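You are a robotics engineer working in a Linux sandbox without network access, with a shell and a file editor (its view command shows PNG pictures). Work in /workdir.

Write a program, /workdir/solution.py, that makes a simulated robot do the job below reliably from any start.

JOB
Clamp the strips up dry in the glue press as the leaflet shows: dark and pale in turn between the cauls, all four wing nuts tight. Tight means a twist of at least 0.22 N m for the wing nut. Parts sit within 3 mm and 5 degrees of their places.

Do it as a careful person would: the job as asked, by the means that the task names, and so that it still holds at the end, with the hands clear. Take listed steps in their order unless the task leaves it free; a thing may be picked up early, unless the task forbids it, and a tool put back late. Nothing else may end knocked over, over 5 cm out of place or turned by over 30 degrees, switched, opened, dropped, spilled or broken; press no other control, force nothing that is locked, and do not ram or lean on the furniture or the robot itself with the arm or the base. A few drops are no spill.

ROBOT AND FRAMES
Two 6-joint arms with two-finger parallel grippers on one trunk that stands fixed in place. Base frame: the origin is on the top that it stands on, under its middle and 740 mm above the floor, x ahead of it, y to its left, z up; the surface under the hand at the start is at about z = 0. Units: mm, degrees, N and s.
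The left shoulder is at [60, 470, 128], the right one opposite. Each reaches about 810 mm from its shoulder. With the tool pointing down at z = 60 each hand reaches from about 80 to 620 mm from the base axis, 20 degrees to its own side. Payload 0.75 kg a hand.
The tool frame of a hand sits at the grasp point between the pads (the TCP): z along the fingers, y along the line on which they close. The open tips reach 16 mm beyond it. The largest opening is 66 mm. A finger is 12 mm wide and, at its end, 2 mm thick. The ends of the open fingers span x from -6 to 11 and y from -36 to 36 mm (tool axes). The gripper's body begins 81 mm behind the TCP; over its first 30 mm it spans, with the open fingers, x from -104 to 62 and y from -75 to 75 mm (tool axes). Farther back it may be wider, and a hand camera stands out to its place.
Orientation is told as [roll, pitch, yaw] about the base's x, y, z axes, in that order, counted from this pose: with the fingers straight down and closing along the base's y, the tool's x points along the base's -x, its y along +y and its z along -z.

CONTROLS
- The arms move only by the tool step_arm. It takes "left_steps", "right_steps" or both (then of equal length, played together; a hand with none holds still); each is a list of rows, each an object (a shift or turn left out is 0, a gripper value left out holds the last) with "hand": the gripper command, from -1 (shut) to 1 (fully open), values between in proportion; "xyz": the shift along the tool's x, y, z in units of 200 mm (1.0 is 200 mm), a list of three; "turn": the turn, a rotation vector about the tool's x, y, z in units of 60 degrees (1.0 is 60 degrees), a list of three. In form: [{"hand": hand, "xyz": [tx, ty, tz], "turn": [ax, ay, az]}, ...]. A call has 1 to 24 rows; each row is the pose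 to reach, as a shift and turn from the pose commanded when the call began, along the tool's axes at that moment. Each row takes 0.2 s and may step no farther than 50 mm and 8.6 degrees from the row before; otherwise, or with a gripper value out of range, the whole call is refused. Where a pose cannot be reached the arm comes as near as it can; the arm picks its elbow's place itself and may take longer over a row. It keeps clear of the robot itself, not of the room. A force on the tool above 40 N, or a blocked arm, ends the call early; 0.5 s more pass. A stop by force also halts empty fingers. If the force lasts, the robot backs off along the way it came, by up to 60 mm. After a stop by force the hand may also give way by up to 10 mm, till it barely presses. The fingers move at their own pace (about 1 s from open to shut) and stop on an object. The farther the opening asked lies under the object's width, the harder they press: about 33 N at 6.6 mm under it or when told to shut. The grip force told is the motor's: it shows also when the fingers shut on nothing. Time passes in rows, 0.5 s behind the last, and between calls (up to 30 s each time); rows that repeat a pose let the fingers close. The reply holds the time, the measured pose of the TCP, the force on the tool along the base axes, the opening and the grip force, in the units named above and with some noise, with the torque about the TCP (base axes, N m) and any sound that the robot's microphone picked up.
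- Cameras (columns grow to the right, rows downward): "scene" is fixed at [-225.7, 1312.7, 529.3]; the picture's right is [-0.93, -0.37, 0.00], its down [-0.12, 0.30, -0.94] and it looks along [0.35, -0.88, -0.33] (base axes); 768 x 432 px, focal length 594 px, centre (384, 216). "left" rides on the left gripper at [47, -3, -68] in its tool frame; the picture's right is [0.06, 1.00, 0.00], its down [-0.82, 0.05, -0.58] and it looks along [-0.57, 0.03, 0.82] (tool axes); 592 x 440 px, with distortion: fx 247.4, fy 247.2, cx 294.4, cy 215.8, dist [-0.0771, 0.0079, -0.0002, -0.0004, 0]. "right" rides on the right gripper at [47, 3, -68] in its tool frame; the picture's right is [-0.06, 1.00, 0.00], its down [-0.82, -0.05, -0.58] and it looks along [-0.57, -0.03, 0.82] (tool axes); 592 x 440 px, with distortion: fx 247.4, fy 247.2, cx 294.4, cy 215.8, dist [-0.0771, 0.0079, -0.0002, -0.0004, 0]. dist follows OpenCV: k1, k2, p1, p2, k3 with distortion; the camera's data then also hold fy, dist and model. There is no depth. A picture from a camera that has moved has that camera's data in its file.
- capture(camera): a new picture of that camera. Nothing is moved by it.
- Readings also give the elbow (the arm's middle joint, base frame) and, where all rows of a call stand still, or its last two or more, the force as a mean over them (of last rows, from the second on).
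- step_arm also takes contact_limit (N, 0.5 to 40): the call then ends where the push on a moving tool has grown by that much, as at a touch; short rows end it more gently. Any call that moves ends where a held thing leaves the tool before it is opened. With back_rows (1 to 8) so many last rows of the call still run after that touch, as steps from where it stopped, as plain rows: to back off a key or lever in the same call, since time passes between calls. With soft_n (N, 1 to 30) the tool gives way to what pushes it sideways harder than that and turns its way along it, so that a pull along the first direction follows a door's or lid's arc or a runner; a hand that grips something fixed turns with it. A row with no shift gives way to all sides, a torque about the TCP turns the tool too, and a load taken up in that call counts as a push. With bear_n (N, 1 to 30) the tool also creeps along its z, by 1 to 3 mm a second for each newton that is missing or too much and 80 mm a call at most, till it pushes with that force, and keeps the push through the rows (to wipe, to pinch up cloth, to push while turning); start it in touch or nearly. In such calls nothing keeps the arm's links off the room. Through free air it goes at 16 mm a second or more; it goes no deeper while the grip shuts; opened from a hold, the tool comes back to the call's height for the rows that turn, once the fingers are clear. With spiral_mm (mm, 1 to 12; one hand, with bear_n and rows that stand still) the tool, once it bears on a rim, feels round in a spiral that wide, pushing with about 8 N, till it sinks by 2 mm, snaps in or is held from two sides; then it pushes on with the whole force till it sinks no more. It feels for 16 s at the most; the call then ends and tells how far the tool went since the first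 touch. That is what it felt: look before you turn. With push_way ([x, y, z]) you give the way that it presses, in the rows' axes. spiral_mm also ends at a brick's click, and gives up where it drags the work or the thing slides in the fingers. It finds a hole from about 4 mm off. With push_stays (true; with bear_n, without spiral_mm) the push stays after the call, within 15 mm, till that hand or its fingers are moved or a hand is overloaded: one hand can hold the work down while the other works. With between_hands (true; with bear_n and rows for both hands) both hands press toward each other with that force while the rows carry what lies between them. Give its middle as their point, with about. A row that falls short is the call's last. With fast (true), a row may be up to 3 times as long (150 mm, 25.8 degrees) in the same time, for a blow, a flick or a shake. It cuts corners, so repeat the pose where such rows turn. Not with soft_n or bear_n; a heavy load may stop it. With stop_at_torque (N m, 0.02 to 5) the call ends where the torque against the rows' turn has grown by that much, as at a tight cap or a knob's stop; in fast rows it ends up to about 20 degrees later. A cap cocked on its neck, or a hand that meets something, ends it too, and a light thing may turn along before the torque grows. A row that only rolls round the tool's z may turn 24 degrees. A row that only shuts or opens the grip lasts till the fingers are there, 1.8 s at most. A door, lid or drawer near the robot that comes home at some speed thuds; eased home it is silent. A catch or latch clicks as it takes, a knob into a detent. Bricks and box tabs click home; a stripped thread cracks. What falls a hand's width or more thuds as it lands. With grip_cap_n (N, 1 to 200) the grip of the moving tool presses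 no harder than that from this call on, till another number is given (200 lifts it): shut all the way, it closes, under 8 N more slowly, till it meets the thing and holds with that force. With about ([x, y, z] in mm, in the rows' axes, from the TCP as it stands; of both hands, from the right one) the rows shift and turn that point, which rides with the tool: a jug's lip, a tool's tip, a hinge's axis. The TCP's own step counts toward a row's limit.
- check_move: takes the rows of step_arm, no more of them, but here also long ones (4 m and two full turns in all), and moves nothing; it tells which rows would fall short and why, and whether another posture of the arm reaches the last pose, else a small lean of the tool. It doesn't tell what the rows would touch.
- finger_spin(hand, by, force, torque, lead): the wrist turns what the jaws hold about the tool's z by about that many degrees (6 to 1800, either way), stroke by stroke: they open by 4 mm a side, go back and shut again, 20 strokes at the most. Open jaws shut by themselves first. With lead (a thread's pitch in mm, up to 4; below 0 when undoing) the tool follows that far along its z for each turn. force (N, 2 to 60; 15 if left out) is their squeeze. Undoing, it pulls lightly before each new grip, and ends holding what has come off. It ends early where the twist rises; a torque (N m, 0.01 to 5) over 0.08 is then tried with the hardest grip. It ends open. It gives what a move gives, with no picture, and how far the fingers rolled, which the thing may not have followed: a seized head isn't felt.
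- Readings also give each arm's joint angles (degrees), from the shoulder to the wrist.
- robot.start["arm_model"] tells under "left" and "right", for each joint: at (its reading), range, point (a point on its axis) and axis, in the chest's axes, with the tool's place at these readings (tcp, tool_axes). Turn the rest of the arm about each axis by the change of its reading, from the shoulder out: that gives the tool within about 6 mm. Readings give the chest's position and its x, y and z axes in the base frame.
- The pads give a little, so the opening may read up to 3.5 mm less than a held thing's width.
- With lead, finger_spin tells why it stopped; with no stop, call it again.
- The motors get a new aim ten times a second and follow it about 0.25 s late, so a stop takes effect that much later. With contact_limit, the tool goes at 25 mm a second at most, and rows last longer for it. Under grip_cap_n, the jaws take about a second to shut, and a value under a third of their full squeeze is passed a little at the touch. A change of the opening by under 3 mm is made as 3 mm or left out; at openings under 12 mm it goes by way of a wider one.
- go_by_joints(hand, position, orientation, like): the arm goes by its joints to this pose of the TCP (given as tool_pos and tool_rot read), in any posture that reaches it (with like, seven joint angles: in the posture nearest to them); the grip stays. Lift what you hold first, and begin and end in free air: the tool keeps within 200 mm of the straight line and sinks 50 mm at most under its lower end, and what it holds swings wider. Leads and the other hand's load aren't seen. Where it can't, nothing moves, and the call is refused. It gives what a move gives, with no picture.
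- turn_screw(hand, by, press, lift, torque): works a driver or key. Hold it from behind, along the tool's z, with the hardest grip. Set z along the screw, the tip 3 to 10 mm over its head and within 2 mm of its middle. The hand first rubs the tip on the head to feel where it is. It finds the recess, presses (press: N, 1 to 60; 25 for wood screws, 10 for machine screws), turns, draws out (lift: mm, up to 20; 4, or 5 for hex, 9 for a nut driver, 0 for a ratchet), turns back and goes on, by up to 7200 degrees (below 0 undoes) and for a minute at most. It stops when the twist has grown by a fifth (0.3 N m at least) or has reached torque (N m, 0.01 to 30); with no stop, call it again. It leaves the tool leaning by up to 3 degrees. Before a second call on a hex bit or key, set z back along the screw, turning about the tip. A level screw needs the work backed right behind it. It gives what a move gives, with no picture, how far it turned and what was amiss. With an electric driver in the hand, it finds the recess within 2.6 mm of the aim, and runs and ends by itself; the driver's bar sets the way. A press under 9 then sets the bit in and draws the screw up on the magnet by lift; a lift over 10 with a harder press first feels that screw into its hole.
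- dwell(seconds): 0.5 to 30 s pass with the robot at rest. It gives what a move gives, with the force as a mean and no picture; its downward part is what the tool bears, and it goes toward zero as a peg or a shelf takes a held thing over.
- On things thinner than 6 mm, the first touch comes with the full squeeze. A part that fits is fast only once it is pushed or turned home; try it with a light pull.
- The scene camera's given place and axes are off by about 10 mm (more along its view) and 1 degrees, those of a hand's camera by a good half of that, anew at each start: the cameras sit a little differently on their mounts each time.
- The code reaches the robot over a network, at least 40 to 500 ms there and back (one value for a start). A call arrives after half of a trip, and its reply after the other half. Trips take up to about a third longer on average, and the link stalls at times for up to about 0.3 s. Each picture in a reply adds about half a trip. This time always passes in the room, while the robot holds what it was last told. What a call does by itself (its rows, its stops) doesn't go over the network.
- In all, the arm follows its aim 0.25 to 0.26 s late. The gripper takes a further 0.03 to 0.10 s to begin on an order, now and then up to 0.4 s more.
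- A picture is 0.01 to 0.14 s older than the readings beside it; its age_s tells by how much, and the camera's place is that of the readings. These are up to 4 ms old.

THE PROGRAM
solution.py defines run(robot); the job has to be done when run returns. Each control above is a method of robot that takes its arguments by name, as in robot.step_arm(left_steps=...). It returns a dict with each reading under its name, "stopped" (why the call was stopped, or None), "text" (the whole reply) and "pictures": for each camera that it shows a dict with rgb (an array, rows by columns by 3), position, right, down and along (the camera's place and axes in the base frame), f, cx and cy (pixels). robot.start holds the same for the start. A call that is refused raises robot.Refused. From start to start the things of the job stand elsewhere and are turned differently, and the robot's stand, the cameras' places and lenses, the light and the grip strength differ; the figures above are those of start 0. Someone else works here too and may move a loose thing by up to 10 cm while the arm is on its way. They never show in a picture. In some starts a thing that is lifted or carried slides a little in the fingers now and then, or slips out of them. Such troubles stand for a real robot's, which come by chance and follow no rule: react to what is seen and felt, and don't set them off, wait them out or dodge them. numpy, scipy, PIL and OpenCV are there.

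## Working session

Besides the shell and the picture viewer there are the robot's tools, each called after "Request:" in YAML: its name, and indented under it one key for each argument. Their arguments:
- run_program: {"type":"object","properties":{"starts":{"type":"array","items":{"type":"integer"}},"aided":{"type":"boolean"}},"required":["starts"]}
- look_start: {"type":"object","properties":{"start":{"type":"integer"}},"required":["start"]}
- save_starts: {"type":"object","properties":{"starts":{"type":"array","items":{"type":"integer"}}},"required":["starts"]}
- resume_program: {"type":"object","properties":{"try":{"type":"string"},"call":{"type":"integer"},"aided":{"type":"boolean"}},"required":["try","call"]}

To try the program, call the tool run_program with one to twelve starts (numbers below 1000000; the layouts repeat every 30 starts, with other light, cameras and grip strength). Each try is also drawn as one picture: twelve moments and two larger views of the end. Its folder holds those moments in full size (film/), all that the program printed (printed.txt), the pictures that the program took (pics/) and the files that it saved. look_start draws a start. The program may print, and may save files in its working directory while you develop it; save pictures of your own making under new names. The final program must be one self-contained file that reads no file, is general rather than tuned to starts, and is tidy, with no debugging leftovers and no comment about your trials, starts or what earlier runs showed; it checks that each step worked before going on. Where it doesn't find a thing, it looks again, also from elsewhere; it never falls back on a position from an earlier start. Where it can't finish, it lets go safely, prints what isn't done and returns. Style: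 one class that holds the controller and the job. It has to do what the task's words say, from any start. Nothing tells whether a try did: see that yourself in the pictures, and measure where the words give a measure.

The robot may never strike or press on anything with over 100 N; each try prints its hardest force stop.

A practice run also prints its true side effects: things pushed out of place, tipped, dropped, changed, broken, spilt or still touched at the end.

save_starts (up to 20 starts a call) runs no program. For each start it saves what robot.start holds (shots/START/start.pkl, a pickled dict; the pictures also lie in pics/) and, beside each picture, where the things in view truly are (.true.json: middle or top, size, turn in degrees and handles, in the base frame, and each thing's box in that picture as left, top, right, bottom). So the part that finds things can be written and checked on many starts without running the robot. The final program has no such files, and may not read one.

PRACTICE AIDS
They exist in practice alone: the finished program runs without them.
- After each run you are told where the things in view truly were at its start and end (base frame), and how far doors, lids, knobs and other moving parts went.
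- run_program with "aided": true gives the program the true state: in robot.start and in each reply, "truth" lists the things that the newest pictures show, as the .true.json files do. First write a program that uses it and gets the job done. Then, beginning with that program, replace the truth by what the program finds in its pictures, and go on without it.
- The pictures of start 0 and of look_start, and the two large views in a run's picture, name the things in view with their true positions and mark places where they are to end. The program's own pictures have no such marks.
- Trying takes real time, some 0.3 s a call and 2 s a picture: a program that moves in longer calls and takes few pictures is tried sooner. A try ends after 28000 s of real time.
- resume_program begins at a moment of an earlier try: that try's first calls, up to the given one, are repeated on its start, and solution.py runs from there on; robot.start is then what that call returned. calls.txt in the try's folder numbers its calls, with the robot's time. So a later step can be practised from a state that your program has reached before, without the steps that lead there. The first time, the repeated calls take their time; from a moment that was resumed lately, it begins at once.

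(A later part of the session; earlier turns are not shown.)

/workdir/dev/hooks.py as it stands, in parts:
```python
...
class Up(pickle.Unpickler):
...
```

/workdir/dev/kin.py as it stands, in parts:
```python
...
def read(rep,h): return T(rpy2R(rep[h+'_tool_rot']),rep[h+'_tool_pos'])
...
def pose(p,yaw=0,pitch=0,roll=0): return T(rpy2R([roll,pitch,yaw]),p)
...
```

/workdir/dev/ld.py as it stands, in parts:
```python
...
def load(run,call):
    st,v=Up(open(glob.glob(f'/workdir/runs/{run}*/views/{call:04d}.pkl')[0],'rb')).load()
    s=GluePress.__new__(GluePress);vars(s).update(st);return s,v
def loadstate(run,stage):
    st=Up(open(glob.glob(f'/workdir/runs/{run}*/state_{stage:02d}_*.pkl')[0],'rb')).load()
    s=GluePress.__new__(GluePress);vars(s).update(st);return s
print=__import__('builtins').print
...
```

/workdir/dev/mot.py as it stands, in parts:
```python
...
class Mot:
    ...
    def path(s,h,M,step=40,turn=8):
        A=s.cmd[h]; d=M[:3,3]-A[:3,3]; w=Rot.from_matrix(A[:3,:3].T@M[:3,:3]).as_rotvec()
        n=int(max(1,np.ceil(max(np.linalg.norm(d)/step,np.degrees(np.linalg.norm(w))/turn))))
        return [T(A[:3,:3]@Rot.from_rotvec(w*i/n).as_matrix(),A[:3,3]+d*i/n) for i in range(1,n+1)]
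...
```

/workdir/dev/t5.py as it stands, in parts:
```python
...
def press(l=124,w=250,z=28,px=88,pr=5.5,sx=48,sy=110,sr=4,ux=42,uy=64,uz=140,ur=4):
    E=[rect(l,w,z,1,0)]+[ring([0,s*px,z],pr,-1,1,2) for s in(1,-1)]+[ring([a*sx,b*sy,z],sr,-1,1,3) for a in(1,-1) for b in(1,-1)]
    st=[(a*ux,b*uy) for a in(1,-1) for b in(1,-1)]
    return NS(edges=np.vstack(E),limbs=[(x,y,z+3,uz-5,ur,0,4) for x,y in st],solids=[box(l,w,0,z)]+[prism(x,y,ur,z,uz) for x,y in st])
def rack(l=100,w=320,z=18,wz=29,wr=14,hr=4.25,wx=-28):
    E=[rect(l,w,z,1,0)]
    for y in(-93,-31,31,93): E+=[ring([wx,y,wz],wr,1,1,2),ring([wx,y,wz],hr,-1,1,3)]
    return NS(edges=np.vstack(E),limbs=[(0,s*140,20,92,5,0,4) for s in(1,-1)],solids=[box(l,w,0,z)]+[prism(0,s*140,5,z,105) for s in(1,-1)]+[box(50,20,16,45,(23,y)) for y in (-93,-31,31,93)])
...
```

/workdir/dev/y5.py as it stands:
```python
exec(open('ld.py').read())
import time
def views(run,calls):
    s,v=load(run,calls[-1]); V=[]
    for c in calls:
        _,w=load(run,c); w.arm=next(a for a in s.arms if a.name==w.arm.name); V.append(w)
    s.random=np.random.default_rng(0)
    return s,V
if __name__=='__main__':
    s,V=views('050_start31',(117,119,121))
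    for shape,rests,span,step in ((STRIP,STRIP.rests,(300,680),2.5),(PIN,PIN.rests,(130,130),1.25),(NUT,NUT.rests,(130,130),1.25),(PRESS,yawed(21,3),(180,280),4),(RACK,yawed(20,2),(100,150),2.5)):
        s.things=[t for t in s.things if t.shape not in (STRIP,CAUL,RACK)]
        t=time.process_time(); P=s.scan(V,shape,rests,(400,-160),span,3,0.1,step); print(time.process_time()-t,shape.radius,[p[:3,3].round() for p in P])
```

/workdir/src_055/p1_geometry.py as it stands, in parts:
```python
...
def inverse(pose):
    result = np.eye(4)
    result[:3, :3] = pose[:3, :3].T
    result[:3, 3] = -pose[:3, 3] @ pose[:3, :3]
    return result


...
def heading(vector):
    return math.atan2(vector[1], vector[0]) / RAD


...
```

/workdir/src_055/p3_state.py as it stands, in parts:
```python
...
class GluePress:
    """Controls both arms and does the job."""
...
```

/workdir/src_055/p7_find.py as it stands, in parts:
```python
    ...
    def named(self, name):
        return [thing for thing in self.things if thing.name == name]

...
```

```bash
cd /workdir; cat src/p4_vision*; cat dev/build.py; cat dev/ld.py; cat dev/y8.py; cat dev/ed.py
```

```text
    # -------------------------------------------------------------- vision

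    def snap(self, arm):
        picture = self.robot.capture(camera=arm.name)["pictures"][arm.name]
        self.note_joints(arm, self.read_joints(arm, self.read_camera(picture) @ inverse(arm.told_mount)))
        other = self.other(arm)
        return Record(arm=arm, q=arm.q, width=arm.width, rgb=np.asarray(picture["rgb"])[..., :3].astype(np.uint8),
                      focal=np.array([picture["f"], picture.get("fy", picture["f"])]),
                      centre=np.array([picture["cx"], picture["cy"]]), distortion=picture.get("dist", [0] * 5),
                      camera=self.tool(arm) @ arm.mount.pose,
                      other_hand=[(self.tool(other) @ pose, shape) for pose, shape in hand_parts(other.width)])

    def look(self, arm):
        """Take a picture, and place the camera by the press and the rack."""
        view = self.snap(arm)
        for fixture in (self.press, self.rack):
            self.measure(view, fixture)
        return view

    def in_the_way(self, view, but=None):
        """Everything known that can hide something in a view."""
        tool = view.camera @ inverse(view.arm.mount.pose)
        return ([(tool @ pose, shape) for pose, shape in hand_parts(view.width)[:2]] + view.other_hand
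                + [(self.where(thing), thing.shape) for thing in self.things if thing is not but and not thing.lost])

    def marks(self, view, thing, pose, pivot, spacing=3.0):
        """Evenly spaced points on the edges that a thing at this pose would show in a view."""
        eye = view.camera[:3, 3]
        edges = np.vstack([thing.shape.edges, *limbs(thing.shape.rounds, apply(inverse(pose), eye))])
        pixels = project(view, apply(pose, edges[:, :3]))
        way = np.minimum(np.linalg.norm(np.diff(pixels, axis=0, prepend=0), axis=1), spacing).cumsum()
        keep = np.unique(way // spacing, return_index=True)[1]
        keep = keep[in_picture(view, pixels[keep])]
        own = [(pose, thing.shape)] if thing.slot is None else self.in_the_way(view, thing) + [(pose, thing.shape)]
        keep = keep[visible(eye, apply(pose, edges[keep, :3]), own)]
        edges, pixels, points = edges[keep], pixels[keep], apply(pose, edges[keep, :3])
        slopes = np.stack([project(view, points + 0.01 * axis) - pixels for axis in np.eye(3)], -1) / 0.01
        tangents, darker = (np.einsum("nij,nj->ni", slopes, edges[:, k:k + 3] @ pose[:3, :3].T) for k in (3, 6))
        normals = tangents[:, ::-1] * (-1, 1) / (np.linalg.norm(tangents, axis=1, keepdims=True) + 1e-9)
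        polarity = np.sign((normals * darker).sum(1))
        if thing.slot and (thing.holder or thing.placed or raised(thing.shape, pose)):
            polarity = polarity * (edges[:, 9] > 2.5)
        pull = np.einsum("ni,nij->nj", normals, slopes)
        return Record(view=view, points=points, pixels=pixels, normals=normals, polarity=polarity,
                      weights=edges[:, 9], jacobian=np.c_[pull, np.cross(points - pivot, pull) * RAD])

    @staticmethod
    def probe(marks, reach):
        """The four strongest edges across each mark: their offsets in pixels, and strengths."""
        steps = np.arange(-reach - 3, reach + 3.01, 0.5)
        across = marks.pixels[:, None] + steps[:, None] * marks.normals[:, None]
        along = (marks.normals[:, ::-1] * (-1, 1))[:, None]
        light = cv2.LUT(marks.view.rgb, (np.arange(256, dtype=np.float32) / 255) ** 2.2)
        profile = sum(sample(light, across + k * along) for k in (-1, 0, 1)) / 3
        slope = 2 * gaussian_filter1d(profile, 1.6, axis=1, order=1)
        steep = np.sqrt((slope ** 2).mean(2))
        before, middle, after = steep[:, :-2], steep[:, 1:-1], steep[:, 2:]
        peaks = ((middle > before) & (middle >= after) & (np.abs(steps[1:-1]) <= reach)
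                 & (slope.mean(2)[:, 1:-1] * marks.polarity[:, None] <= 0.2 * middle))
        contrast = peaks * middle * 116 / (profile[:, 1:-1].mean(2) + 0.005) ** 0.545
        bend = np.minimum(before - 2 * middle + after, -1e-6)
        offsets = steps[1:-1] + np.clip((before - after) / 4 / bend, -0.3, 0.3)
        best = np.argsort(-contrast, 1)[:, :4]
        return np.take_along_axis(offsets, best, 1), np.clip((np.take_along_axis(contrast, best, 1) - 1.5) / 6, 0, 1)

    @staticmethod
    def edge_map(view, blur):
        """Blurred edge directions of a view, with and without their sense."""
        smooth = cv2.GaussianBlur(view.rgb.astype(np.float32), (0, 0), 1.0)
        gx, gy = cv2.Sobel(smooth, -1, 1, 0, scale=1 / 8), cv2.Sobel(smooth, -1, 0, 1, scale=1 / 8)
        power = (gx * gx + gy * gy).mean(2, keepdims=True) + 9
        field = np.dstack([gx.mean(2), gy.mean(2), (gx * gx - gy * gy).mean(2), 2 * (gx * gy).mean(2)])
        field[..., :2] *= np.sqrt(power - 8.99)
        return cv2.GaussianBlur(field / power, (0, 0), blur) * math.hypot(1, blur / 1.5)

    def hunt(self, all_marks, pivot, cov, doubt):
        """Random search, within a covariance, for the twist that lays the marks on edges."""
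        values, vectors = np.linalg.eigh(cov)
        root, best = vectors * np.sqrt(np.maximum(values, 0)), np.zeros(6)
        for scale, count in ((1.2, 2000), (0.4, 700), (0.12, 500)):
            draws = np.vstack([best, best + scale * self.random.standard_normal((count, 6))])
            twists = draws @ root.T
            turns = Rotation.from_rotvec(twists[:, 3:], degrees=True).as_matrix()
            score, total = 0, 0
            for marks in all_marks:
                points = (marks.points - pivot) @ turns.transpose(0, 2, 1) + (pivot + twists[:, :3])[:, None]
                pixels = project(marks.view, points)
                field = sample(self.edge_map(marks.view, max(0.7, doubt * scale / 6)), pixels)
                (nx, ny), signed = marks.normals.T, marks.polarity != 0
                wanted = np.c_[-marks.normals * marks.polarity[:, None], nx * nx - ny * ny, 2 * nx * ny]
                wanted *= (marks.weights * np.where(signed, 0.5, 1))[:, None]
                score = score + np.einsum("dnk,nk,dn->d", field, wanted, in_picture(marks.view, pixels))
                total += marks.weights.sum()
            best = draws[np.argmax(score / total - 0.004 * (draws ** 2).sum(1))]
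        return root @ best

    def fit(self, views, thing, pose, pivot, cov):
        """The twist about pivot that lays a thing's edges on those in the views, and how well it does."""
        def marks_at(twist, spacing=3.0):
            found = (self.marks(view, thing, twisted(pose, twist, pivot), pivot + twist[:3], spacing) for view in views)
            found = [marks for marks in found if len(marks.points)]
            return found if sum(len(marks.points) for marks in found) * spacing >= 30 else []

        fit = Record(twist=np.zeros(6), cov=cov, match=0.0, count=0, pose=pose)
        all_marks = marks_at(fit.twist)
        if not all_marks:
            return fit
        jacobian = np.vstack([marks.jacobian for marks in all_marks])
        doubt = math.sqrt(np.percentile(((jacobian @ cov) * jacobian).sum(1), 80))
        if doubt > 2.5:
            fit.twist = self.hunt(marks_at(fit.twist, 3.0 + len(jacobian) / 60) or all_marks, pivot, cov, doubt)
        for reach, widths in ((6, (2.5, 2.5, 1.5, 1.5)), (3, (1.0, 1.0, 0.7, 0.7, 0.7))):
            all_marks, start = marks_at(fit.twist), fit.twist
            if not all_marks:
                return fit
            jacobian = np.vstack([marks.jacobian for marks in all_marks])
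            offsets, strengths = map(np.vstack, zip(*(self.probe(marks, reach) for marks in all_marks)))
            for width in widths:
                misses = (jacobian @ (fit.twist - start))[:, None] - offsets
                shares = strengths * np.exp(-0.5 * (misses / width) ** 2)
                found = shares.sum(1)
                matches = found / (found + 0.15) * strengths.max(1)
                weights = matches / width ** 2 / (1 + len(found) / 100)
                information = (jacobian.T * weights) @ jacobian
                push = jacobian.T @ (weights * (shares * misses).sum(1) / (found + 1e-9))
                fit.cov = cov @ np.linalg.inv(np.eye(6) + information @ cov)
                fit.twist = fit.cov @ (information @ fit.twist - push)
        weights = np.concatenate([marks.weights for marks in all_marks])
        fit.match = float(np.average(matches, weights=weights))
        if hasattr(thing.shape, "thickness") and not thing.placed and (weights > 1).sum() > 8:
            # Only its ends and holes tell whether a plank has moved along itself.
            fit.match = min(fit.match, matches[weights > 1].mean() + 0.2)
        fit.count, fit.pose = len(matches), twisted(pose, fit.twist, pivot)
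        return fit

    def edge_layer(self, views, grid):
        """What the views show on a level grid: edge directions with and without their sense, and streaks of wood."""
        field, cover = 0, 0.2
        for view in views:
            eye, pixels, coarse = view.camera[:3, 3], project(view, grid), grid[::3, ::3]
            seen = visible(eye, coarse.reshape(-1, 3), self.in_the_way(view))
            seen = cv2.resize(seen.reshape(coarse.shape[:2]).astype(np.uint8), grid.shape[1::-1])
            seen = cv2.erode(seen * in_picture(view, pixels), np.ones((5, 5)))
            weight = seen * ((eye[2] - grid[..., 2]) / np.linalg.norm(grid - eye, axis=2)) ** 2
            rgb = cv2.GaussianBlur(sample(view.rgb.astype(np.float32), pixels), (0, 0), 1.0)
            grey, warmth = rgb.mean(2), rgb[..., 0] - rgb[..., 2]
            streak = np.clip(cv2.morphologyEx(warmth, cv2.MORPH_TOPHAT, np.ones((13, 13))) / 40 - 0.2, 0, 1)
            slope = np.array([cv2.Sobel(grey, -1, 0, 1, scale=1 / 8), cv2.Sobel(grey, -1, 1, 0, scale=1 / 8)])
            gx, gy = slope / (np.hypot(*slope) + 3)
            field, cover = field + weight * np.array([gx, gy, gx * gx - gy * gy, 2 * gx * gy, streak]), cover + weight
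        return (field / cover).astype(np.float32)

    def scan(self, views, shape, rests, centre, span, count, least=0.12, step=2.5):
        """Likely poses of a shape in an area, best first; rests are the poses to try, over the origin."""
        rim = int(shape.radius / step) + 2
        xs, ys = (middle + step * np.arange(-int(half / step) - rim, int(half / step) + rim + 1)
                  for middle, half in zip(centre, span))
        rows, columns = len(xs) - 2 * rim, len(ys) - 2 * rim
        layers, score, best, poses = {}, -1, 0, []
        for index, rest in enumerate(rests):
            points, wanted = seen_from_above(shape, rest)
            total = np.zeros((rows, columns), np.float32)
            for (i, j, k), weights in zip(np.round(points / (step, step, 2.5)).astype(int) + (rim, rim, 0), wanted):
                if k not in layers:
                    grid = np.stack(np.broadcast_arrays(xs[:, None], ys, 2.5 * k), -1)
                    layers[k] = self.edge_layer(views, grid)
                for layer, weight in zip(layers[k], weights):
                    if weight:
                        cv2.scaleAdd(layer[i:i + rows, j:j + columns], weight, total, total)
            best, score = np.where(total > score, index, best), np.maximum(total, score)
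        while len(poses) < count and score.max() > least:
            i, j = np.unravel_index(score.argmax(), score.shape)
            poses.append(shifted(rests[best[i, j]], (xs[i + rim], ys[j + rim], 0)))
            cv2.circle(score, (int(j), int(i)), int(14 / step), 0, -1)
        return poses

    def confirm(self, views, thing, pose, spread):
        """Refine a likely pose in the views that show it best."""
        shown = [len(self.marks(view, thing, pose, pose[:3, 3]).points) for view in views]
        best = [views[k] for k in np.argsort(shown)[::-1][:3]]
        fit = self.fit(best, thing, pose, pose[:3, 3], np.diag(np.square(spread)))
        fit.views = best
        return fit

    def colour(self, views, thing, pose):
        """The median colour of a thing's face."""
        points, colours = apply(pose, thing.shape.face), []
        for view in views:
            pixels = project(view, points)
            seen = in_picture(view, pixels) & visible(view.camera[:3, 3], points, self.in_the_way(view, thing))
            colours += list(sample(view.rgb, pixels[None])[0][seen])
        return np.median(colours, 0) if len(colours) > 5 else None

import glob,sys
src=''.join(open(f).read() for f in sorted(glob.glob('/workdir/src/p*.py')))
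open('/workdir/job.py','w').write(src)
if len(sys.argv)>1 and sys.argv[1]=='final': open('/workdir/solution.py','w').write(src)
elif len(sys.argv)>1: open('/workdir/solution.py','w').write(src+'\n\nDEV=%r\n'%dict(a.split('=') for a in sys.argv[2:])+open('/workdir/dev/hooks.py').read())
import sys,os,glob
src=''.join(open(f).read() for f in sorted(glob.glob('/workdir/src/p*.py')))
DEV={}
exec(src); exec(open('/workdir/dev/hooks.py').read())
def load(run,call):
    st,v=Up(open(glob.glob(f'/workdir/runs/{run}*/views/{call:04d}.pkl')[0],'rb')).load()
    s=GluePress.__new__(GluePress);vars(s).update(st);return s,v
def loadstate(run,stage):
    st=Up(open(glob.glob(f'/workdir/runs/{run}*/state_{stage:02d}_*.pkl')[0],'rb')).load()
    s=GluePress.__new__(GluePress);vars(s).update(st);return s
print=__import__('builtins').print
def draw(s,v,thing,pose,k=4,pad=25,box=None):
    m=s.marks(v,thing,pose,np.zeros(3));off,st=s.probe(m,3);sh=st*np.exp(-.5*(off/.7)**2);f=sh.sum(1);q=f/(f+.15)*st.max(1)
    x0,y0=np.maximum(m.pixels.min(0)-pad,0).astype(int);x1,y1=(m.pixels.max(0)+pad).astype(int)
    if box: x0,y0,x1,y1=box
    im=cv2.resize(np.ascontiguousarray(v.rgb[y0:y1,x0:x1,::-1]),None,fx=k,fy=k,interpolation=cv2.INTER_CUBIC)
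    for u,a in zip((m.pixels-(x0,y0)+.5)*k-.5,q): cv2.circle(im,(int(u[0]*16),int(u[1]*16)),24,(0,int(255*min(1,2*a)),int(255*min(1,2-2*a))),-1,cv2.LINE_AA,4)
    return im
def show(ims,cols=99):
    h=max(i.shape[0] for i in ims);w=max(i.shape[1] for i in ims);cols=min(cols,len(ims))
    I=[np.pad(i,((0,h-i.shape[0]),(0,w-i.shape[1]),(0,0))) for i in ims]
    while len(I)%cols:I.append(0*I[0])
    cv2.imwrite('/workdir/v/m.png',np.vstack([np.hstack(I[i:i+cols]) for i in range(0,len(I),cols)]))
exec(open('y5.py').read().split("if __name__")[0])
def test(run,calls,name):
    s,V=views(run,calls); thing=next(t for t in s.named(name) if t.lost)
    s.pictures=lambda arm,shots: V if len(shots)==3 else []
    s.make_sure=lambda fit,shape: s.identify(fit.views,stand_in(shape),fit.pose,LOOSE,FAIR)
    old=s.identify
    def idf(*a):
        n,f=old(*a)
        if f.match>.45: print('   ',n,'%.2f n%d'%(f.match,f.count),f.pose[:3,3],'lean %.0f head %.0f'%(lean(f.pose),heading(f.pose[:,0])),f.pose[2,:2]/RAD,'from',a[2][:3,3])
        return n,f
    s.identify=idf; t=time.process_time()
    for v,*area in s.searches(thing):
        if v:
            for n,p in s.spot(v,thing.shape,*area,LOOSE):
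                print('FOUND',n,p[:3,3],lean(p))
                if n==name: s.rest(thing,p); break
            break
    print('cpu',time.process_time()-t); return s,thing
if __name__=='__main__':
  for a in (('054_start32',(570,572,574),'green caul'),('054_start38',(263,265,267),'dark strip')):
    s,t=test(*a)
    if t.lost: continue
    for arm in s.arms: arm.tried=[]
    seat=frame((0,0,106),(0,0,90)); t0=time.process_time()
    try:
        p=s.choose(t.name,t.pose[:3,3],lambda pl:(plank_grips(t.shape),[make_goal(s.press.pose@seat@sp,44) for sp in (turned(),turned(z=180))])); print('plan',p.thing is t,p.cost,p.gap,p.goal.final,lean(t.pose@p.grip),time.process_time()-t0)
    except Exception as e: print(repr(e))
import glob
def rep(old,new,count=1):
    hits=[f for f in sorted(glob.glob('/workdir/src/p*.py')) if old in open(f).read()]
    assert len(hits)>=1,('not found',old[:80])
    n=sum(open(f).read().count(old) for f in hits)
    assert count==0 or n==count,('count',n,old[:80])
    for f in hits:
        s=open(f).read().replace(old,new);open(f,'w').write(s)
def func(name,new):
    """replace a whole def (method or function) by new text"""
    import re
    for f in sorted(glob.glob('/workdir/src/p*.py')):
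        s=open(f).read();m=re.search(r'^( *)(@staticmethod\n *)?def '+name+r'\(',s,re.M)
        if m:
            ind=len(m.group(1));L=s[m.start():].split('\n');k=2 if m.group(2) else 1
            while k<len(L) and (not L[k].strip() or len(L[k])-len(L[k].lstrip())>ind):k+=1
            tail='\n'.join(L[k:]);new=new.strip('\n')
            open(f,'w').write(s[:m.start()]+(new+('\n\n' if ind and (tail.startswith(' ') or not tail) else '\n\n\n') if new else '')+tail);return
    raise KeyError(name)
```

```bash
cd /workdir; cat dev/hooks.py; cat dev/y5.py | head -30; ls runs | tail -22; ls runs/056_start27 | head -50
```

```text
# ---------------------------------------------------------------- dev hooks
import os, pickle, time, traceback, builtins
def print(*a, **k):
    t = ' '.join(str(x) for x in a)
    with open('log.txt', 'a') as f: f.write(t + '\n')
    if DEV.get('v') == '1' or t.startswith(('end', 'Tr', 'Not', 'found', 'Done', '>>')) or '!!' in t: builtins.print(t[:DEV.get('v') and 2000 or 260])
np.set_printoptions(precision=2, suppress=True, linewidth=200)
SHAPES = {k: v for k, v in globals().items() if isinstance(v, Record) and hasattr(v, 'cloud')}
class Pk(pickle.Pickler):
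    def persistent_id(self, o):
        if isinstance(o, Record):
            for k, v in SHAPES.items():
                if o is v: return k
class Up(pickle.Unpickler):
    def persistent_load(self, k): return SHAPES[k]
    def find_class(self, m, n): return Record if n == 'Record' else super().find_class(m, n)
import sys, types
_m = types.ModuleType('devrec'); _m.Record = Record; sys.modules['devrec'] = _m; Record.__module__ = 'devrec'
class Counted:
    def __init__(s, robot, n=0): s.r, s.n, s.start, s.Refused, s.pics, s.truth = robot, n, robot.start, robot.Refused, 0, None
    def __getattr__(s, name):
        f = getattr(s.r, name)
        def g(**kw):
            r = f(**kw); s.n += 1
            if name == 'capture': s.pics += 1
            if r.get('truth'): s.truth = r['truth']
            first = r.get('text', '').split('\nt:')[0]
            if r.get('stopped') or any(w in r.get('text', '') for w in ('short', 'out of reach', 'sound', 'heard', 'click', 'thud', 'crack')): print(f'   [{s.n}]', '--' if 'torque grew' in str(r.get('stopped')) and 'crack' not in r['text'] else '!!', str(r.get("stopped"))[:110], '|', [l[:110] for l in r['text'].split('\n') if any(w in l for w in ('short', 'sound', 'heard', 'click', 'thud', 'crack'))])
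            return r
        return g
STAGES = ('persist',)
class Dev(GluePress):
    stage = 0; skip = 0; depth = 0; ov = None
    def log(s, *a): print(f'   [{s.robot.n}]', *a)
    def recover(s):
        with open(f'state_{s.stage - 1:02d}_{s.robot.n}.pkl', 'wb') as fh: Pk(fh).dump(s.state())
        s.log('recover'); return super().recover()
    def flush(s):
        if s.ov is not None: cv2.imwrite(s.ov[1], s.ov[2], [cv2.IMWRITE_JPEG_QUALITY, 88])
        s.ov = None
    def snap(s, arm):
        v = super().snap(arm); v.n = s.robot.n; s.flush(); os.makedirs('ov', exist_ok=True); os.makedirs('views', exist_ok=True)
        s.ov = (v, f'ov/{v.n:04d}.jpg', cv2.resize(v.rgb[:, :, ::-1], None, fx=2, fy=2, interpolation=cv2.INTER_CUBIC))
        if s.rack and DEV.get('views', '1') == '1':
            with open(f'views/{v.n:04d}.pkl', 'wb') as f: Pk(f).dump((s.state(), v))
        return v
    def state(s): return {k: v for k, v in vars(s).items() if k not in ('robot', 'ov', 'depth', 'skip', 'stage', 'last_fit', 'trials', 'tq', 'fuse')}
    def measure(s, view, thing, *a, **k):
        s.trials = []; r = super().measure(view, thing, *a, **k); f = r or max(s.trials, key=lambda f: f.match); ms = '/'.join(f'{t.match:.2f}' + '*' * (t is f and len(s.trials) > 1) for t in s.trials); s.trials = []
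        if s.ov is not None and s.ov[0] is view and f is not None:
            m = s.marks(view, thing, s.where(thing) if r else f.pose, np.zeros(3))
            for u in (m.pixels + .5) * 2 - .5: cv2.circle(s.ov[2], (int(u[0] * 16), int(u[1] * 16)), 14, (0, 255, 0) if r else (0, 0, 255), -1, cv2.LINE_AA, 4)
            if s.rack and (thing not in (s.press, s.rack) or size(f.twist[:3]) > 1.5 and r or f.count > 60 and not r):
                s.log(f'see {getattr(thing, "name", "fingers")}{" held" if thing.holder else ""}: {"ok" if r else "NO"} {ms} n{f.count} twist', f.twist)
        return r
    def trial(s, *a, **k):
        f = super().trial(*a, **k); s.trials.append(f); return f
    def settle(s, arm, tool, tol, *a, **k):
        n = s.robot.n; s.trace = [s.tool(arm)[:3, 3] - tool[:3, 3]]; s.tgt = tool; r = super().settle(arm, tool, tol, *a, **k)
        s.log(f'settle {s.robot.n - n} -> {r:.2f} (tol {tol})', *[np.round(t, 1) for t in s.trace]); s.trace = None; return r
    def follow(s, arm, legs, *a, **k):
        q0 = arm.q; t0 = arm.trim.copy(); super().follow(arm, legs, *a, **k)
        if getattr(s, 'trace', None): s.trace.append(s.tool(arm)[:3, 3] - s.tgt[:3, 3])
        with open('moves.txt', 'a') as f: f.write(' '.join('%.3f' % x for x in np.r_[s.robot.n, arm.side, a[0], k.get('free', a[2] if len(a) > 2 else True), q0, legs[-1][-1], arm.q, arm.command, arm.way, s.tool(arm)[:3, 3] - s.tool(arm, legs[-1][-1])[:3, 3]]) + '\n')
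    def plan(s, thing, *a, **k):
        t = time.process_time(); p = super().plan(thing, *a, **k)
        if p and not getattr(s, 'quiet', 0):
            d = lambda M: f'at {M[:3,3].round()} lean {lean(M):.0f} q6 {s.solve(p.arm, M)[0][5]:.0f} str {s.solve(p.arm, M)[1]:.0f}'
            s.log(f'plan {thing.name}: {p.arm.name} cost {p.cost:.1f} gap {p.gap:.1f} fall {p.fall} open {p.opening} | {d(thing.pose @ p.grip)} -> {d(p.goal.pose @ p.grip)} ({time.process_time() - t:.1f}s)')
        elif not getattr(s, 'quiet', 0): s.log(f'plan {thing.name}: none ({time.process_time() - t:.1f}s)')
        return p
    def set_fingers(s, arm, w):
        super().set_fingers(arm, w)
        if w == 0 and s.depth_quiet(): s.log(f'grip {arm.width} force {arm.reply[arm.name + "_grasp_force"]}')
    def make_room(s, *a):
        s.quiet = 1
        try: return super().make_room(*a)
        finally: s.quiet = 0
    def slide(s, plan):
        p = plan.thing.pose; super().slide(plan); print('>> slid', s.robot.n, plan.thing.name, 'asked', plan.goal.pose[:3, 3] - p[:3, 3], 'got', plan.thing.pose[:3, 3] - p[:3, 3], 'open', plan.opening)
    fuse = None; dropped = ()
    def pick(s, plan):
        s.fuse = None; super().pick(plan)
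        lo, hi = map(int, DEV.get('dropat', '2-22').split('-')); rng = np.random.default_rng(abs(int(s.press.pose[1, 3] * 1000)) + s.robot.n + int(DEV.get('seed', 0)))
        if 'drop' in DEV and s.stage not in s.dropped and lo <= s.stage <= hi and rng.random() < float(DEV['drop']):
            s.dropped += (s.stage,); s.fuse = rng.uniform(*map(float, DEV.get('way', '50-220').split('-')))
    def send(s, arm, c, *a, **k):
        if s.fuse is not None and s.held(arm):
            P = np.array([joint_frames(arm.side, q)[-1][:3, 3] for q in [arm.command, *c]]); way = np.linalg.norm(np.diff(P, axis=0), axis=1).cumsum()
            if way[-1] > s.fuse and len(c) > 3:
                i = min(int(np.searchsorted(way, s.fuse)), len(c) - 2); s.fuse = None; t = s.held(arm)
                if i: super().send(arm, c[:i], *a, **k)
                print('>> DROP', s.robot.n, t.name, 'at', s.where(t)[:3, 3].round(), 'from', t.plan.origin[:3, 3].round())
                super().send(arm, c[i:i + 2], min(OPEN, arm.width + 14)); super().send(arm, [arm.command] * 3); super().send(arm, [arm.command], 0)
                return True
            s.fuse -= way[-1]
        r = super().send(arm, c, *a, **k)
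        if 'bear_n' in k: s.log('bear', arm.reply['text'][:300].replace('\n', ' '))
        return r
    def depth_quiet(s): return True
    def rel(s, t): return (inverse(s.press.pose) @ s.where(t))[:3, 3]
    def poke(s, thing, entry, enough):
        r = super().poke(thing, entry, enough); s.log('poke', r, 'off', s.where(thing)[:3, 3] - entry[:3, 3], 'lean %.1f' % lean(s.where(thing))); return r
    def check_seat(s, view, thing, spread):
        super().check_seat(view, thing, spread); s.log('seated', thing.name, s.rel(thing), 'lean %.1f' % lean(thing.pose))
    tq = []
    def reach_nut(s, nut, *a):
        super().reach_nut(nut, *a); s.log('nut', s.rel(nut), 'head %.0f lean %.1f q6 %.0f' % (heading(nut.pose[:, 0]), lean(nut.pose), nut.arm.q[5]), nut.arm.name); s.tq = []
    def end_stroke(s, nut, went):
        s.log('stroke went %.0f' % went, 'w', nut.arm.width, 'drag %.2f' % np.median(nut.drags or [0]), s.tq); super().end_stroke(nut, went)
    def creep(s, nut):
        r = super().creep(nut); s.final = {**getattr(s, 'final', {}), nut.stud: round(s.tq[-1] - np.median(nut.drags), 2) if s.tq else None}; return r
    def tighten(s):
        super().tighten(); print('>> twists', [float(x or 0) for x in s.final.values()], 'z', [float(round(s.rel(n)[2], 1)) for n in s.named('wing nut')])
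    def roll(s, arm, *a, **k):
        r = super().roll(arm, *a, **k); s.tq = s.tq + [r]; return r
    def identify(s, views, thing, *a):
        n, f = super().identify(views, thing, *a)
        if s.rack and len(s.things) > 12 and f.match > (0.35 if n else 0.6): s.log('identify', n, '%.2f n%d' % (f.match, f.count), f.pose[:3, 3], 'lean %.0f roll %.0f' % (lean(f.pose), f.pose[2, 0] / RAD), s.colour(f.views, thing, f.pose))
        return n, f
    def find_again(s, thing):
        s.log('find_again', thing.name, thing.pose[:3, 3]); p = thing.pose; had = thing.plan; super().find_again(thing)
        if thing.name != 'wing nut' or had: print('found', thing.name, s.robot.n, 'moved', thing.pose[:3, 3] - p[:3, 3], 'lean %.0f' % lean(thing.pose), 'placed', thing.placed)
def staged(name):
    def f(s, *a, **k):
        if s.depth: return getattr(GluePress, name)(s, *a, **k)
        s.stage += 1
        if s.stage <= s.skip: return
        if s.stage > int(DEV.get('last', 999)): raise KeyboardInterrupt
        print(f'== stage {s.stage} {name} {[getattr(x, '__name__', x) for x in a if not isinstance(x, Record)]} call {s.robot.n} wall {time.time() - s.t0:.0f} cpu {time.process_time():.0f}'); s.depth = 1
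        try: r = getattr(GluePress, name)(s, *a, **k)
        except Trouble: raise
        except Exception: print(traceback.format_exc()[-2500:]); print('>>', traceback.format_exc()[-200:]); raise
        finally: s.depth = 0
        with open(f'state_{s.stage:02d}_{s.robot.n}.pkl', 'wb') as fh: Pk(fh).dump(s.state())
        if s.stage == 1:
            for a in s.arms: print(a.name, 'wall', a.wall, 'offset', a.offset, 'mount', a.mount.pose[:3, 3] - a.told_mount[:3, 3], 'base', a.base.pose[:3, 3] - a.shoulder[:3, 3])
            print('leaflet', [(inverse(s.rack.pose) @ t.pose)[:3, 3] for t in s.named('leaflet')] or '!! none')
            print([(t.name, *t.pose[:2, 3].round().tolist(), round(heading(t.pose[:, 0]))) for t in s.things[:12]])
        return r
    return f
for _n in STAGES:
    if hasattr(GluePress, _n): setattr(Dev, _n, staged(_n))
def run(robot):
    if 'resume' in DEV:
        job = Dev.__new__(Dev); vars(job).update(Up(open(DEV['resume'], 'rb')).load())
        _, st, n = os.path.basename(DEV['resume'])[:-4].split('_'); job.robot = Counted(robot, int(n)); job.skip = int(st)
    else: job = Dev(Counted(robot))
    job.t0 = time.time()
    try:
        for t in job.things: vars(t).setdefault('lost', False); vars(t).setdefault('plan', None)
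        for a in job.arms: vars(a).setdefault('adrift', False); vars(a).setdefault('tried', [])
        for a in job.arms if 'resume' in DEV and 'left_tool_pos' in robot.start else ():
            q = job.read_joints(a, job.read_tool(robot.start, a.name))
            if np.abs(q - a.q).max() > 1:
                print('>> resync', a.name, a.q, q); job.note_joints(a, q); a.command, a.adrift, a.at_work = q, True, True
                if DEV.get('home'): robot.go_by_joints(hand=a.name, position=[320, a.side * 300, 300], orientation=[0, 0, 0]); r = robot.dwell(seconds=0.5); job.note_joints(a, job.read_joints(a, job.read_tool(r, a.name))); a.command = job.read_joints(a, hand_pose((320, a.side * 300, 300)))
        if DEV.get('nonuts'): job.things = [t for t in job.things if t.name != 'wing nut']
        if 'skip' in DEV: job.skip = int(DEV['skip'])
        if DEV.get('recover'): job.recover()
        if 'exp' in DEV: exec(open(DEV['exp']).read(), dict(globals(), job=job, s=job))
        else: job.work()
    except KeyboardInterrupt: pass
    except Exception: print(traceback.format_exc()[-1500:]); print('>>', traceback.format_exc()[-200:])
    job.flush(); print(f'end: stage {job.stage} call {job.robot.n} pics {job.robot.pics} wall {time.time() - job.t0:.0f} cpu {time.process_time():.0f}')
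exec(open('ld.py').read())
import time
def views(run,calls):
    s,v=load(run,calls[-1]); V=[]
    for c in calls:
        _,w=load(run,c); w.arm=next(a for a in s.arms if a.name==w.arm.name); V.append(w)
    s.random=np.random.default_rng(0)
    return s,V
if __name__=='__main__':
    s,V=views('050_start31',(117,119,121))
    for shape,rests,span,step in ((STRIP,STRIP.rests,(300,680),2.5),(PIN,PIN.rests,(130,130),1.25),(NUT,NUT.rests,(130,130),1.25),(PRESS,yawed(21,3),(180,280),4),(RACK,yawed(20,2),(100,150),2.5)):
        s.things=[t for t in s.things if t.shape not in (STRIP,CAUL,RACK)]
        t=time.process_time(); P=s.scan(V,shape,rests,(400,-160),span,3,0.1,step); print(time.process_time()-t,shape.radius,[p[:3,3].round() for p in P])
052_start31
053_start43
054_start32
054_start35
054_start36
054_start38
055_start33
055_start61
055_start64
055_start66
055_start68
055_start73
056_start20
056_start21
056_start22
056_start23
056_start24
056_start25
056_start26
056_start27
056_start28
056_start29
calls.txt
film
film.png
log.txt
moves.txt
ov
pics
printed.txt
solution.py
state_01_70.pkl
state_02_100.pkl
state_03_126.pkl
state_04_151.pkl
state_05_182.pkl
state_06_206.pkl
state_07_237.pkl
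state_08_261.pkl
state_09_289.pkl
state_10_314.pkl
state_11_346.pkl
state_12_378.pkl
state_12_638.pkl
state_12_640.pkl
state_12_642.pkl
state_12_644.pkl
state_12_646.pkl
views
```

```bash
cd /workdir; for s in 24 27; do echo == $s; grep -v -e identify -e settle runs/056_start$s/log.txt | cut -c1-190 | awk '/stage 11/{f=1} f' | head -48; done
```

```text
== 24
== stage 11 persist ['stack', 'green caul', 100.0] call 319 wall 582 cpu 93
   [319] plan green caul: right cost 1.0 gap 4.8 fall 0.0 open 55 | at [ 328. -250.   17.] lean 0 q6 41 str 360 -> at [249. -43. 117.] lean 0 q6 -22 str 505 (0.3s)
   [322] see green caul: ok 0.87 n217 twist [ 0.34  0.05 -0.59  0.1  -0.23  0.01]
   [324] see green caul: ok 0.87 n234 twist [ 0.11 -0.02 -0.1  -0.03 -0.02 -0.02]
   [331] grip 43.3 force 21.7
   [333] see green caul held: ok 0.80*/0.80/0.79 n239 twist [ 0.15 -0.1  -0.29 -0.05  0.02  0.03]
   [336] see green caul held: ok 0.82*/0.82/0.82 n240 twist [-0.09  0.28  0.   -0.1   0.03 -0.  ]
   [338] see green caul held: ok 0.78*/0.78/0.78 n239 twist [-0.11  0.07 -0.1   0.02 -0.04 -0.03]
   [349] see green caul held: ok 0.80*/0.80/0.80 n238 twist [-0.04  0.06 -0.1   0.03  0.01 -0.01]
   [351] see green caul held: ok 0.80*/0.80/0.80 n238 twist [-0.02  0.05 -0.06  0.01 -0.   -0.01]
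   [351] poke True off [-0.35  0.07 -7.68] lean 0.2
   [356] see green caul: ok 0.81 n282 twist [ 0.64 -2.11 -0.01  0.13 -0.08 -0.08]
   [356] see guide pin: NO 0.00 n0 twist [0. 0. 0. 0. 0. 0.]
   [356] see guide pin: NO 0.00 n0 twist [0. 0. 0. 0. 0. 0.]
   [356] see green caul: ok 0.81 n282 twist [-0.   -0.1  -0.    0.09 -0.15  0.01]
   [356] seated green caul [  0.64  -1.03 105.97] lean 0.3
== stage 12 persist ['lay_batten', 64] call 356 wall 630 cpu 100
   [356] plan cross batten: right cost 11.7 gap 4.8 fall 0 open 39 | at [356. -89.  17.] lean 10 q6 -22 str 523 -> at [203.  17. 129.] lean 10 q6 -100 str 538 (6.5s)
   [359] see cross batten: ok 0.86 n157 twist [-0.34  0.19 -0.37 -0.21  0.07 -0.03]
   [361] see cross batten: ok 0.85 n172 twist [ 0.01  0.06 -0.06  0.04 -0.01  0.01]
   [366] grip 27.4 force 22.4
   [368] see cross batten held: ok 0.79*/0.79/0.79 n177 twist [-1.08  0.16  0.02  0.23  0.22  0.5 ]
   [371] see cross batten held: ok 0.77*/0.78/0.78 n177 twist [-0.13  0.07 -0.03 -0.01 -0.26 -0.07]
   [375] see cross batten held: ok 0.79*/0.80/0.79 n179 twist [-0.03  0.02 -0.01  0.   -0.1  -0.02]
   [379] see cross batten held: ok 0.82*/0.81/0.82 n178 twist [-0.    0.   -0.02 -0.02 -0.04 -0.01]
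   [379] poke True off [ 0.59 -0.89 -3.96] lean 0.3
   [384] see cross batten: ok 0.78 n187 twist [ 0.95 -0.35 -0.55 -0.64 -0.   -0.36]
   [384] seated cross batten [  0.93  63.66 119.46] lean 0.7
== stage 13 persist ['lay_batten', -64] call 384 wall 687 cpu 112
   [384] plan cross batten: none (0.3s)
   [384] plan cross batten: left cost 0.4 gap 6.0 fall 0 open 39 | at [485. 259.  20.] lean 0 q6 -33 str 484 -> at [354. 400.  20.] lean 0 q6 14 str 316 (1.0s)
   [388] see cross batten: ok 0.86 n223 twist [-0.18 -0.33 -0.15 -0.26 -0.17 -0.03]
   [390] see cross batten: ok 0.86 n259 twist [-0.02  0.   -0.05 -0.04 -0.1  -0.02]
   [395] grip 27.0 force 22.0
   [397] see cross batten held: ok 0.84*/0.84/0.84 n273 twist [-0.89 -0.5   0.62  0.07 -0.3  -0.06]
   [399] see cross batten held: ok 0.84*/0.84/0.84 n273 twist [-0.03  0.08  0.05 -0.11  0.02  0.01]
   [405] see cross batten: ok 0.86 n228 twist [ 0.69 -0.96  0.2  -0.02 -0.34 -0.01]
   [405] plan cross batten: none (0.4s)
   [405] plan cross batten: left cost 0.0 gap 6.0 fall 0 open 39 | at [359. 399.  17.] lean 24 q6 10 str 394 -> at [357. 305.  18.] lean 24 q6 0 str 427 (0.5s)
   [407] see cross batten: ok 0.86 n215 twist [-0.34  0.06 -0.01  0.03 -0.03 -0.01]
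   [409] see cross batten: ok 0.86 n262 twist [-0.    0.28  0.25  0.02 -0.13  0.01]
   [413] grip 27.0 force 22.3
   [415] see cross batten held: ok 0.82*/0.82/0.82 n317 twist [ 0.05  0.14  0.31  0.33 -0.09  0.12]
   [417] see cross batten held: ok 0.83*/0.83/0.83 n317 twist [-0.02 -0.06 -0.01  0.03 -0.01 -0.02]
   [423] see cross batten: ok 0.86 n231 twist [ 0.54 -0.49 -0.36 -0.01 -0.01  0.36]
   [423] plan cross batten: none (0.3s)
   [423] plan cross batten: left cost 0.1 gap 6.0 fall 0 open 39 | at [349. 310.  21.] lean 24 q6 -7 str 260 -> at [349. 430.  21.] lean 24 q6 23 str 223 (0.5s)
   [425] see cross batten: ok 0.86 n195 twist [ 0.28 -0.31  0.36  0.02  0.02 -0.05]
== 27
== stage 11 persist ['stack', 'green caul', 100.0] call 314 wall 557 cpu 91
   [314] plan green caul: left cost 3.6 gap 4.8 fall 0.0 open 55 | at [321.  96.  19.] lean 25 q6 85 str 425 -> at [296. -97. 119.] lean 25 q6 -32 str 567 (0.4s)
   [317] see green caul: ok 0.87 n178 twist [ 0.31 -0.01 -0.4   0.05 -0.07 -0.1 ]
   [319] see green caul: ok 0.87 n189 twist [ 0.21  0.04 -0.07  0.01 -0.02 -0.01]
   [323] grip 42.9 force 32.8
   [325] see green caul held: ok 0.85*/0.84/0.84 n190 twist [ 0.34  0.05  0.26 -0.34 -0.11 -0.01]
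   [328] see green caul held: ok 0.81*/0.81/0.81 n188 twist [-0.11 -0.25 -0.09  0.1  -0.17 -0.05]
   [332] see green caul held: ok 0.84*/0.83/0.83 n188 twist [-0.04 -0.21 -0.02  0.05 -0.05 -0.03]
   [340] see green caul held: ok 0.78*/0.80/0.76 n187 twist [ 0.01 -0.07  0.02  0.03 -0.03 -0.02]
   [340] poke True off [ 1.36 -0.64 -4.01] lean 0.2
   [346] see green caul: ok 0.81 n312 twist [ 1.24  2.13  0.2   0.26 -0.34  0.44]
   [346] see guide pin: NO 0.00 n0 twist [0. 0. 0. 0. 0. 0.]
   [346] see guide pin: NO 0.00 n0 twist [0. 0. 0. 0. 0. 0.]
   [346] see green caul: ok 0.80 n313 twist [ 0.02 -0.06  0.04  0.07 -0.45  0.02]
   [346] seated green caul [  1.24   0.88 106.16] lean 0.8
== stage 12 persist ['lay_batten', 64] call 346 wall 604 cpu 100
   [346] plan cross batten: none (1.7s)
   [346] plan cross batten: right cost 12.3 gap 4.8 fall 4 open 39 | at [ 397. -199.   17.] lean 20 q6 94 str 412 -> at [271. -34. 129.] lean 20 q6 -103 str 495 (5.8s)
   [349] see cross batten: ok 0.85 n236 twist [-0.49  0.28  0.01 -0.13 -0.13  0.08]
   [351] see cross batten: ok 0.83 n250 twist [ 0.01 -0.06  0.1  -0.02 -0.17 -0.01]
   [356] grip 26.7 force 32.7
   [358] see cross batten held: ok 0.82*/0.82/0.82 n239 twist [-0.27 -0.22 -0.49  0.32 -1.06 -0.39]
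   [362] see cross batten held: ok 0.79*/0.80/0.80 n239 twist [-0.13 -0.21  0.08 -0.4  -0.09  0.07]
   [364] see cross batten held: ok 0.80*/0.80/0.80 n239 twist [-0.05 -0.08  0.02 -0.2  -0.04  0.02]
   [373] see cross batten held: ok 0.80*/0.80/0.80 n238 twist [-0.04 -0.04  0.01 -0.07 -0.01  0.02]
   [373] poke True off [-0.33  0.23 -5.91] lean 0.4
   [378] see cross batten: ok 0.80 n196 twist [ 0.86  0.98 -0.33 -0.89 -0.18 -0.01]
   [378] seated cross batten [  0.82  64.98 119.69] lean 0.9
== stage 13 persist ['lay_batten', -64] call 378 wall 678 cpu 114
   [378] plan cross batten: none (1.3s)
   [382] see cross batten: ok 0.86 n135 twist [-0.41 -0.18 -0.2  -0.27  0.    0.01]
   [384] bear t: 858.4 left_tool_pos: [402.3, 1.8, 37.4] left_tool_rot: [-2.6, -23.1, -90.3] left_wrist_force: [-5.4, 3.0, 7.4] left_ft_torque: [0.01, 0.03, 0.12] left_width: 4.3 left_grasp_
   [386] see cross batten: NO 0.31 n158 twist [-8.34 -2.73 -0.06 -0.01 -0.07  4.3 ]
   [386] find_again cross batten [397.88 -22.1    7.9 ]
found cross batten 460 moved [-28.5  625.69   5.25] lean 24 placed False
>> slid 460 cross batten asked [30.41  0.17  0.17] got [ -7.21 625.81   5.36] open 4
   [460] plan cross batten: none (0.3s)
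   [460] plan cross batten: left cost 2.6 gap 5.0 fall 0 open 39 | at [374. 623.  24.] lean 24 q6 -109 str 430 -> at [345. 419.  25.] lean 24 q6 -67 str 367 (1.2s)
   [464] see cross batten: NO 0.22 n183 twist [-10.67   0.9    0.14   0.    -0.03   0.69]
   [464] find_again cross batten [369.38 603.59  13.14]
found cross batten 471 moved [122.45  -0.98  -4.9 ] lean 22 placed False
   [471] plan cross batten: none (0.2s)
   [471] plan cross batten: left cost 3.1 gap 2.8 fall 0 open 39 | at [496. 596.  23.] lean 26 q6 -100 str 521 -> at [357. 396.  29.] lean 26 q6 -55 str 400 (1.3s)
   [474] see cross batten: NO 0.21 n194 twist [-4.77 -0.27  0.24 -0.02  0.   -0.58]
   [474] find_again cross batten [491.83 602.6    8.25]
found cross batten 549 moved [-122.      1.78    3.75] lean 24 placed False
   [549] plan cross batten: none (0.3s)
   [549] plan cross batten: left cost 3.1 gap 4.3 fall 0 open 39 | at [374. 623.  24.] lean 24 q6 -106 str 427 -> at [345. 418.  29.] lean 24 q6 -63 str 370 (1.2s)
```

```bash
cd /workdir/dev; cat > z1.py <<'E'
exec(open('ld.py').read())
import re
runs={}
for d in sorted(glob.glob('/workdir/runs/0[45]*_start*')):
    n=int(d.split('start')[1])%30
    if glob.glob(d+'/state_11_*.pkl') and glob.glob(d+'/state_01_*.pkl'): runs[n]=os.path.basename(d)
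print(runs)
for n in sorted(runs):
    s=loadstate(runs[n]+'/../'+runs[n],11) if 0 else None
    st=Up(open(sorted(glob.glob(f'/workdir/runs/{runs[n]}/state_11_*.pkl'))[0],'rb')).load()
    s=GluePress.__new__(GluePress);vars(s).update(st)
    print(n,'press',s.press.pose[:2,3].round(),round(heading(s.press.pose[:,0])),'rack',(inverse(s.press.pose)@s.rack.pose)[:2,3].round(),[( (inverse(s.press.pose)@b.pose)[:2,3].round().tolist(),round(heading((inverse(s.press.pose)@b.pose)[:,0]))%180) for b in s.named('cross batten')])
E
python3 z1.py
```

```text
{1: '055_start61', 2: '040_start2', 4: '055_start64', 5: '054_start35', 10: '041_start10', 6: '055_start66', 7: '041_start7', 9: '041_start9', 11: '044_start11', 12: '044_start12', 14: '044_start14', 15: '044_start15', 0: '046_start0', 13: '055_start73', 16: '046_start16', 17: '046_start17', 18: '046_start18', 19: '046_start19', 3: '055_start33', 8: '055_start68', 20: '056_start20', 21: '056_start21', 22: '056_start22', 23: '056_start23', 24: '056_start24', 25: '056_start25', 27: '056_start27', 28: '056_start28', 29: '056_start29'}
0 press [241.   3.] 0 rack [211.   0.] [([84.0, -71.0], 93), ([96.0, 69.0], 97)]
1 press [289. -52.] -1 rack [205.  -0.] [([208.0, -312.0], 90), ([102.0, -71.0], 106)]
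2 press [ 285. -103.] -1 rack [208. -44.] [([107.0, -81.0], 91), ([100.0, 59.0], 90)]
3 press [294.   1.] 0 rack [205.  -0.] [([100.0, 72.0], 107), ([86.0, -88.0], 82)]
4 press [241.  -1.] 0 rack [214.  -9.] [([122.0, 82.0], 93), ([116.0, -99.0], 83)]
5 press [291. -48.] 0 rack [205.  -0.] [([218.0, 258.0], 58), ([105.0, -10.0], 73)]
6 press [282.   0.] 0 rack [210. -12.] [([96.0, -65.0], 108), ([115.0, 75.0], 97)]
7 press [192. -50.] 0 rack [205.   0.] [([109.0, 75.0], 83), ([105.0, -68.0], 96)]
8 press [244.  -5.] -1 rack [205.  -0.] [([212.0, 312.0], 123), ([114.0, -2.0], 82)]
9 press [239.  -0.] 0 rack [210.  23.] [([226.0, -349.0], 80), ([257.0, 296.0], 2)]
10 press [294.   2.] 0 rack [211.   0.] [([213.0, -251.0], 96), ([254.0, 288.0], 84)]
11 press [242. -99.] 0 rack [205.  -0.] [([94.0, 40.0], 90), ([240.0, -330.0], 52)]
12 press [ 291. -101.] 0 rack [212.  20.] [([212.0, -224.0], 69), ([104.0, 0.0], 81)]
13 press [ 244. -100.] 0 rack [205.  -0.] [([89.0, 113.0], 94), ([95.0, -46.0], 71)]
14 press [241.   1.] 0 rack [207. -31.] [([110.0, -74.0], 90), ([106.0, 62.0], 88)]
15 press [239. -54.] -1 rack [205.  -0.] [([99.0, 65.0], 99), ([101.0, -78.0], 92)]
16 press [288. -51.] -1 rack [211.   6.] [([91.0, -88.0], 85), ([98.0, 73.0], 91)]
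17 press [288. -48.] 0 rack [205.   0.] [([119.0, -73.0], 85), ([121.0, 63.0], 93)]
18 press [246.  -3.] 0 rack [205.   0.] [([105.0, -136.0], 80), ([108.0, 63.0], 76)]
19 press [243.   1.] 0 rack [205.  -0.] [([112.0, -70.0], 84), ([116.0, 101.0], 79)]
20 press [241. -98.] 0 rack [207. -46.] [([92.0, -73.0], 100), ([96.0, 77.0], 104)]
21 press [244.   2.] -1 rack [205.   0.] [([102.0, -75.0], 90), ([98.0, 63.0], 86)]
22 press [237.  -1.] -1 rack [205.   0.] [([96.0, 79.0], 89), ([99.0, -139.0], 90)]
23 press [239.  -0.] 0 rack [212.  29.] [([293.0, -301.0], 95), ([100.0, 36.0], 103)]
24 press [249. -47.] 0 rack [202.  -2.] [([98.0, -88.0], 78), ([235.0, 309.0], 117)]
25 press [239.   1.] 1 rack [210. -12.] [([110.0, -57.0], 82), ([183.0, 193.0], 165)]
27 press [296. -99.] -1 rack [205.  -0.] [([98.0, -74.0], 100), ([80.0, 78.0], 90)]
28 press [294. -50.] 0 rack [205.   0.] [([104.0, -24.0], 99), ([233.0, 283.0], 113)]
29 press [ 239. -101.] 0 rack [205.   0.] [([91.0, 71.0], 94), ([115.0, -63.0], 85)]
```

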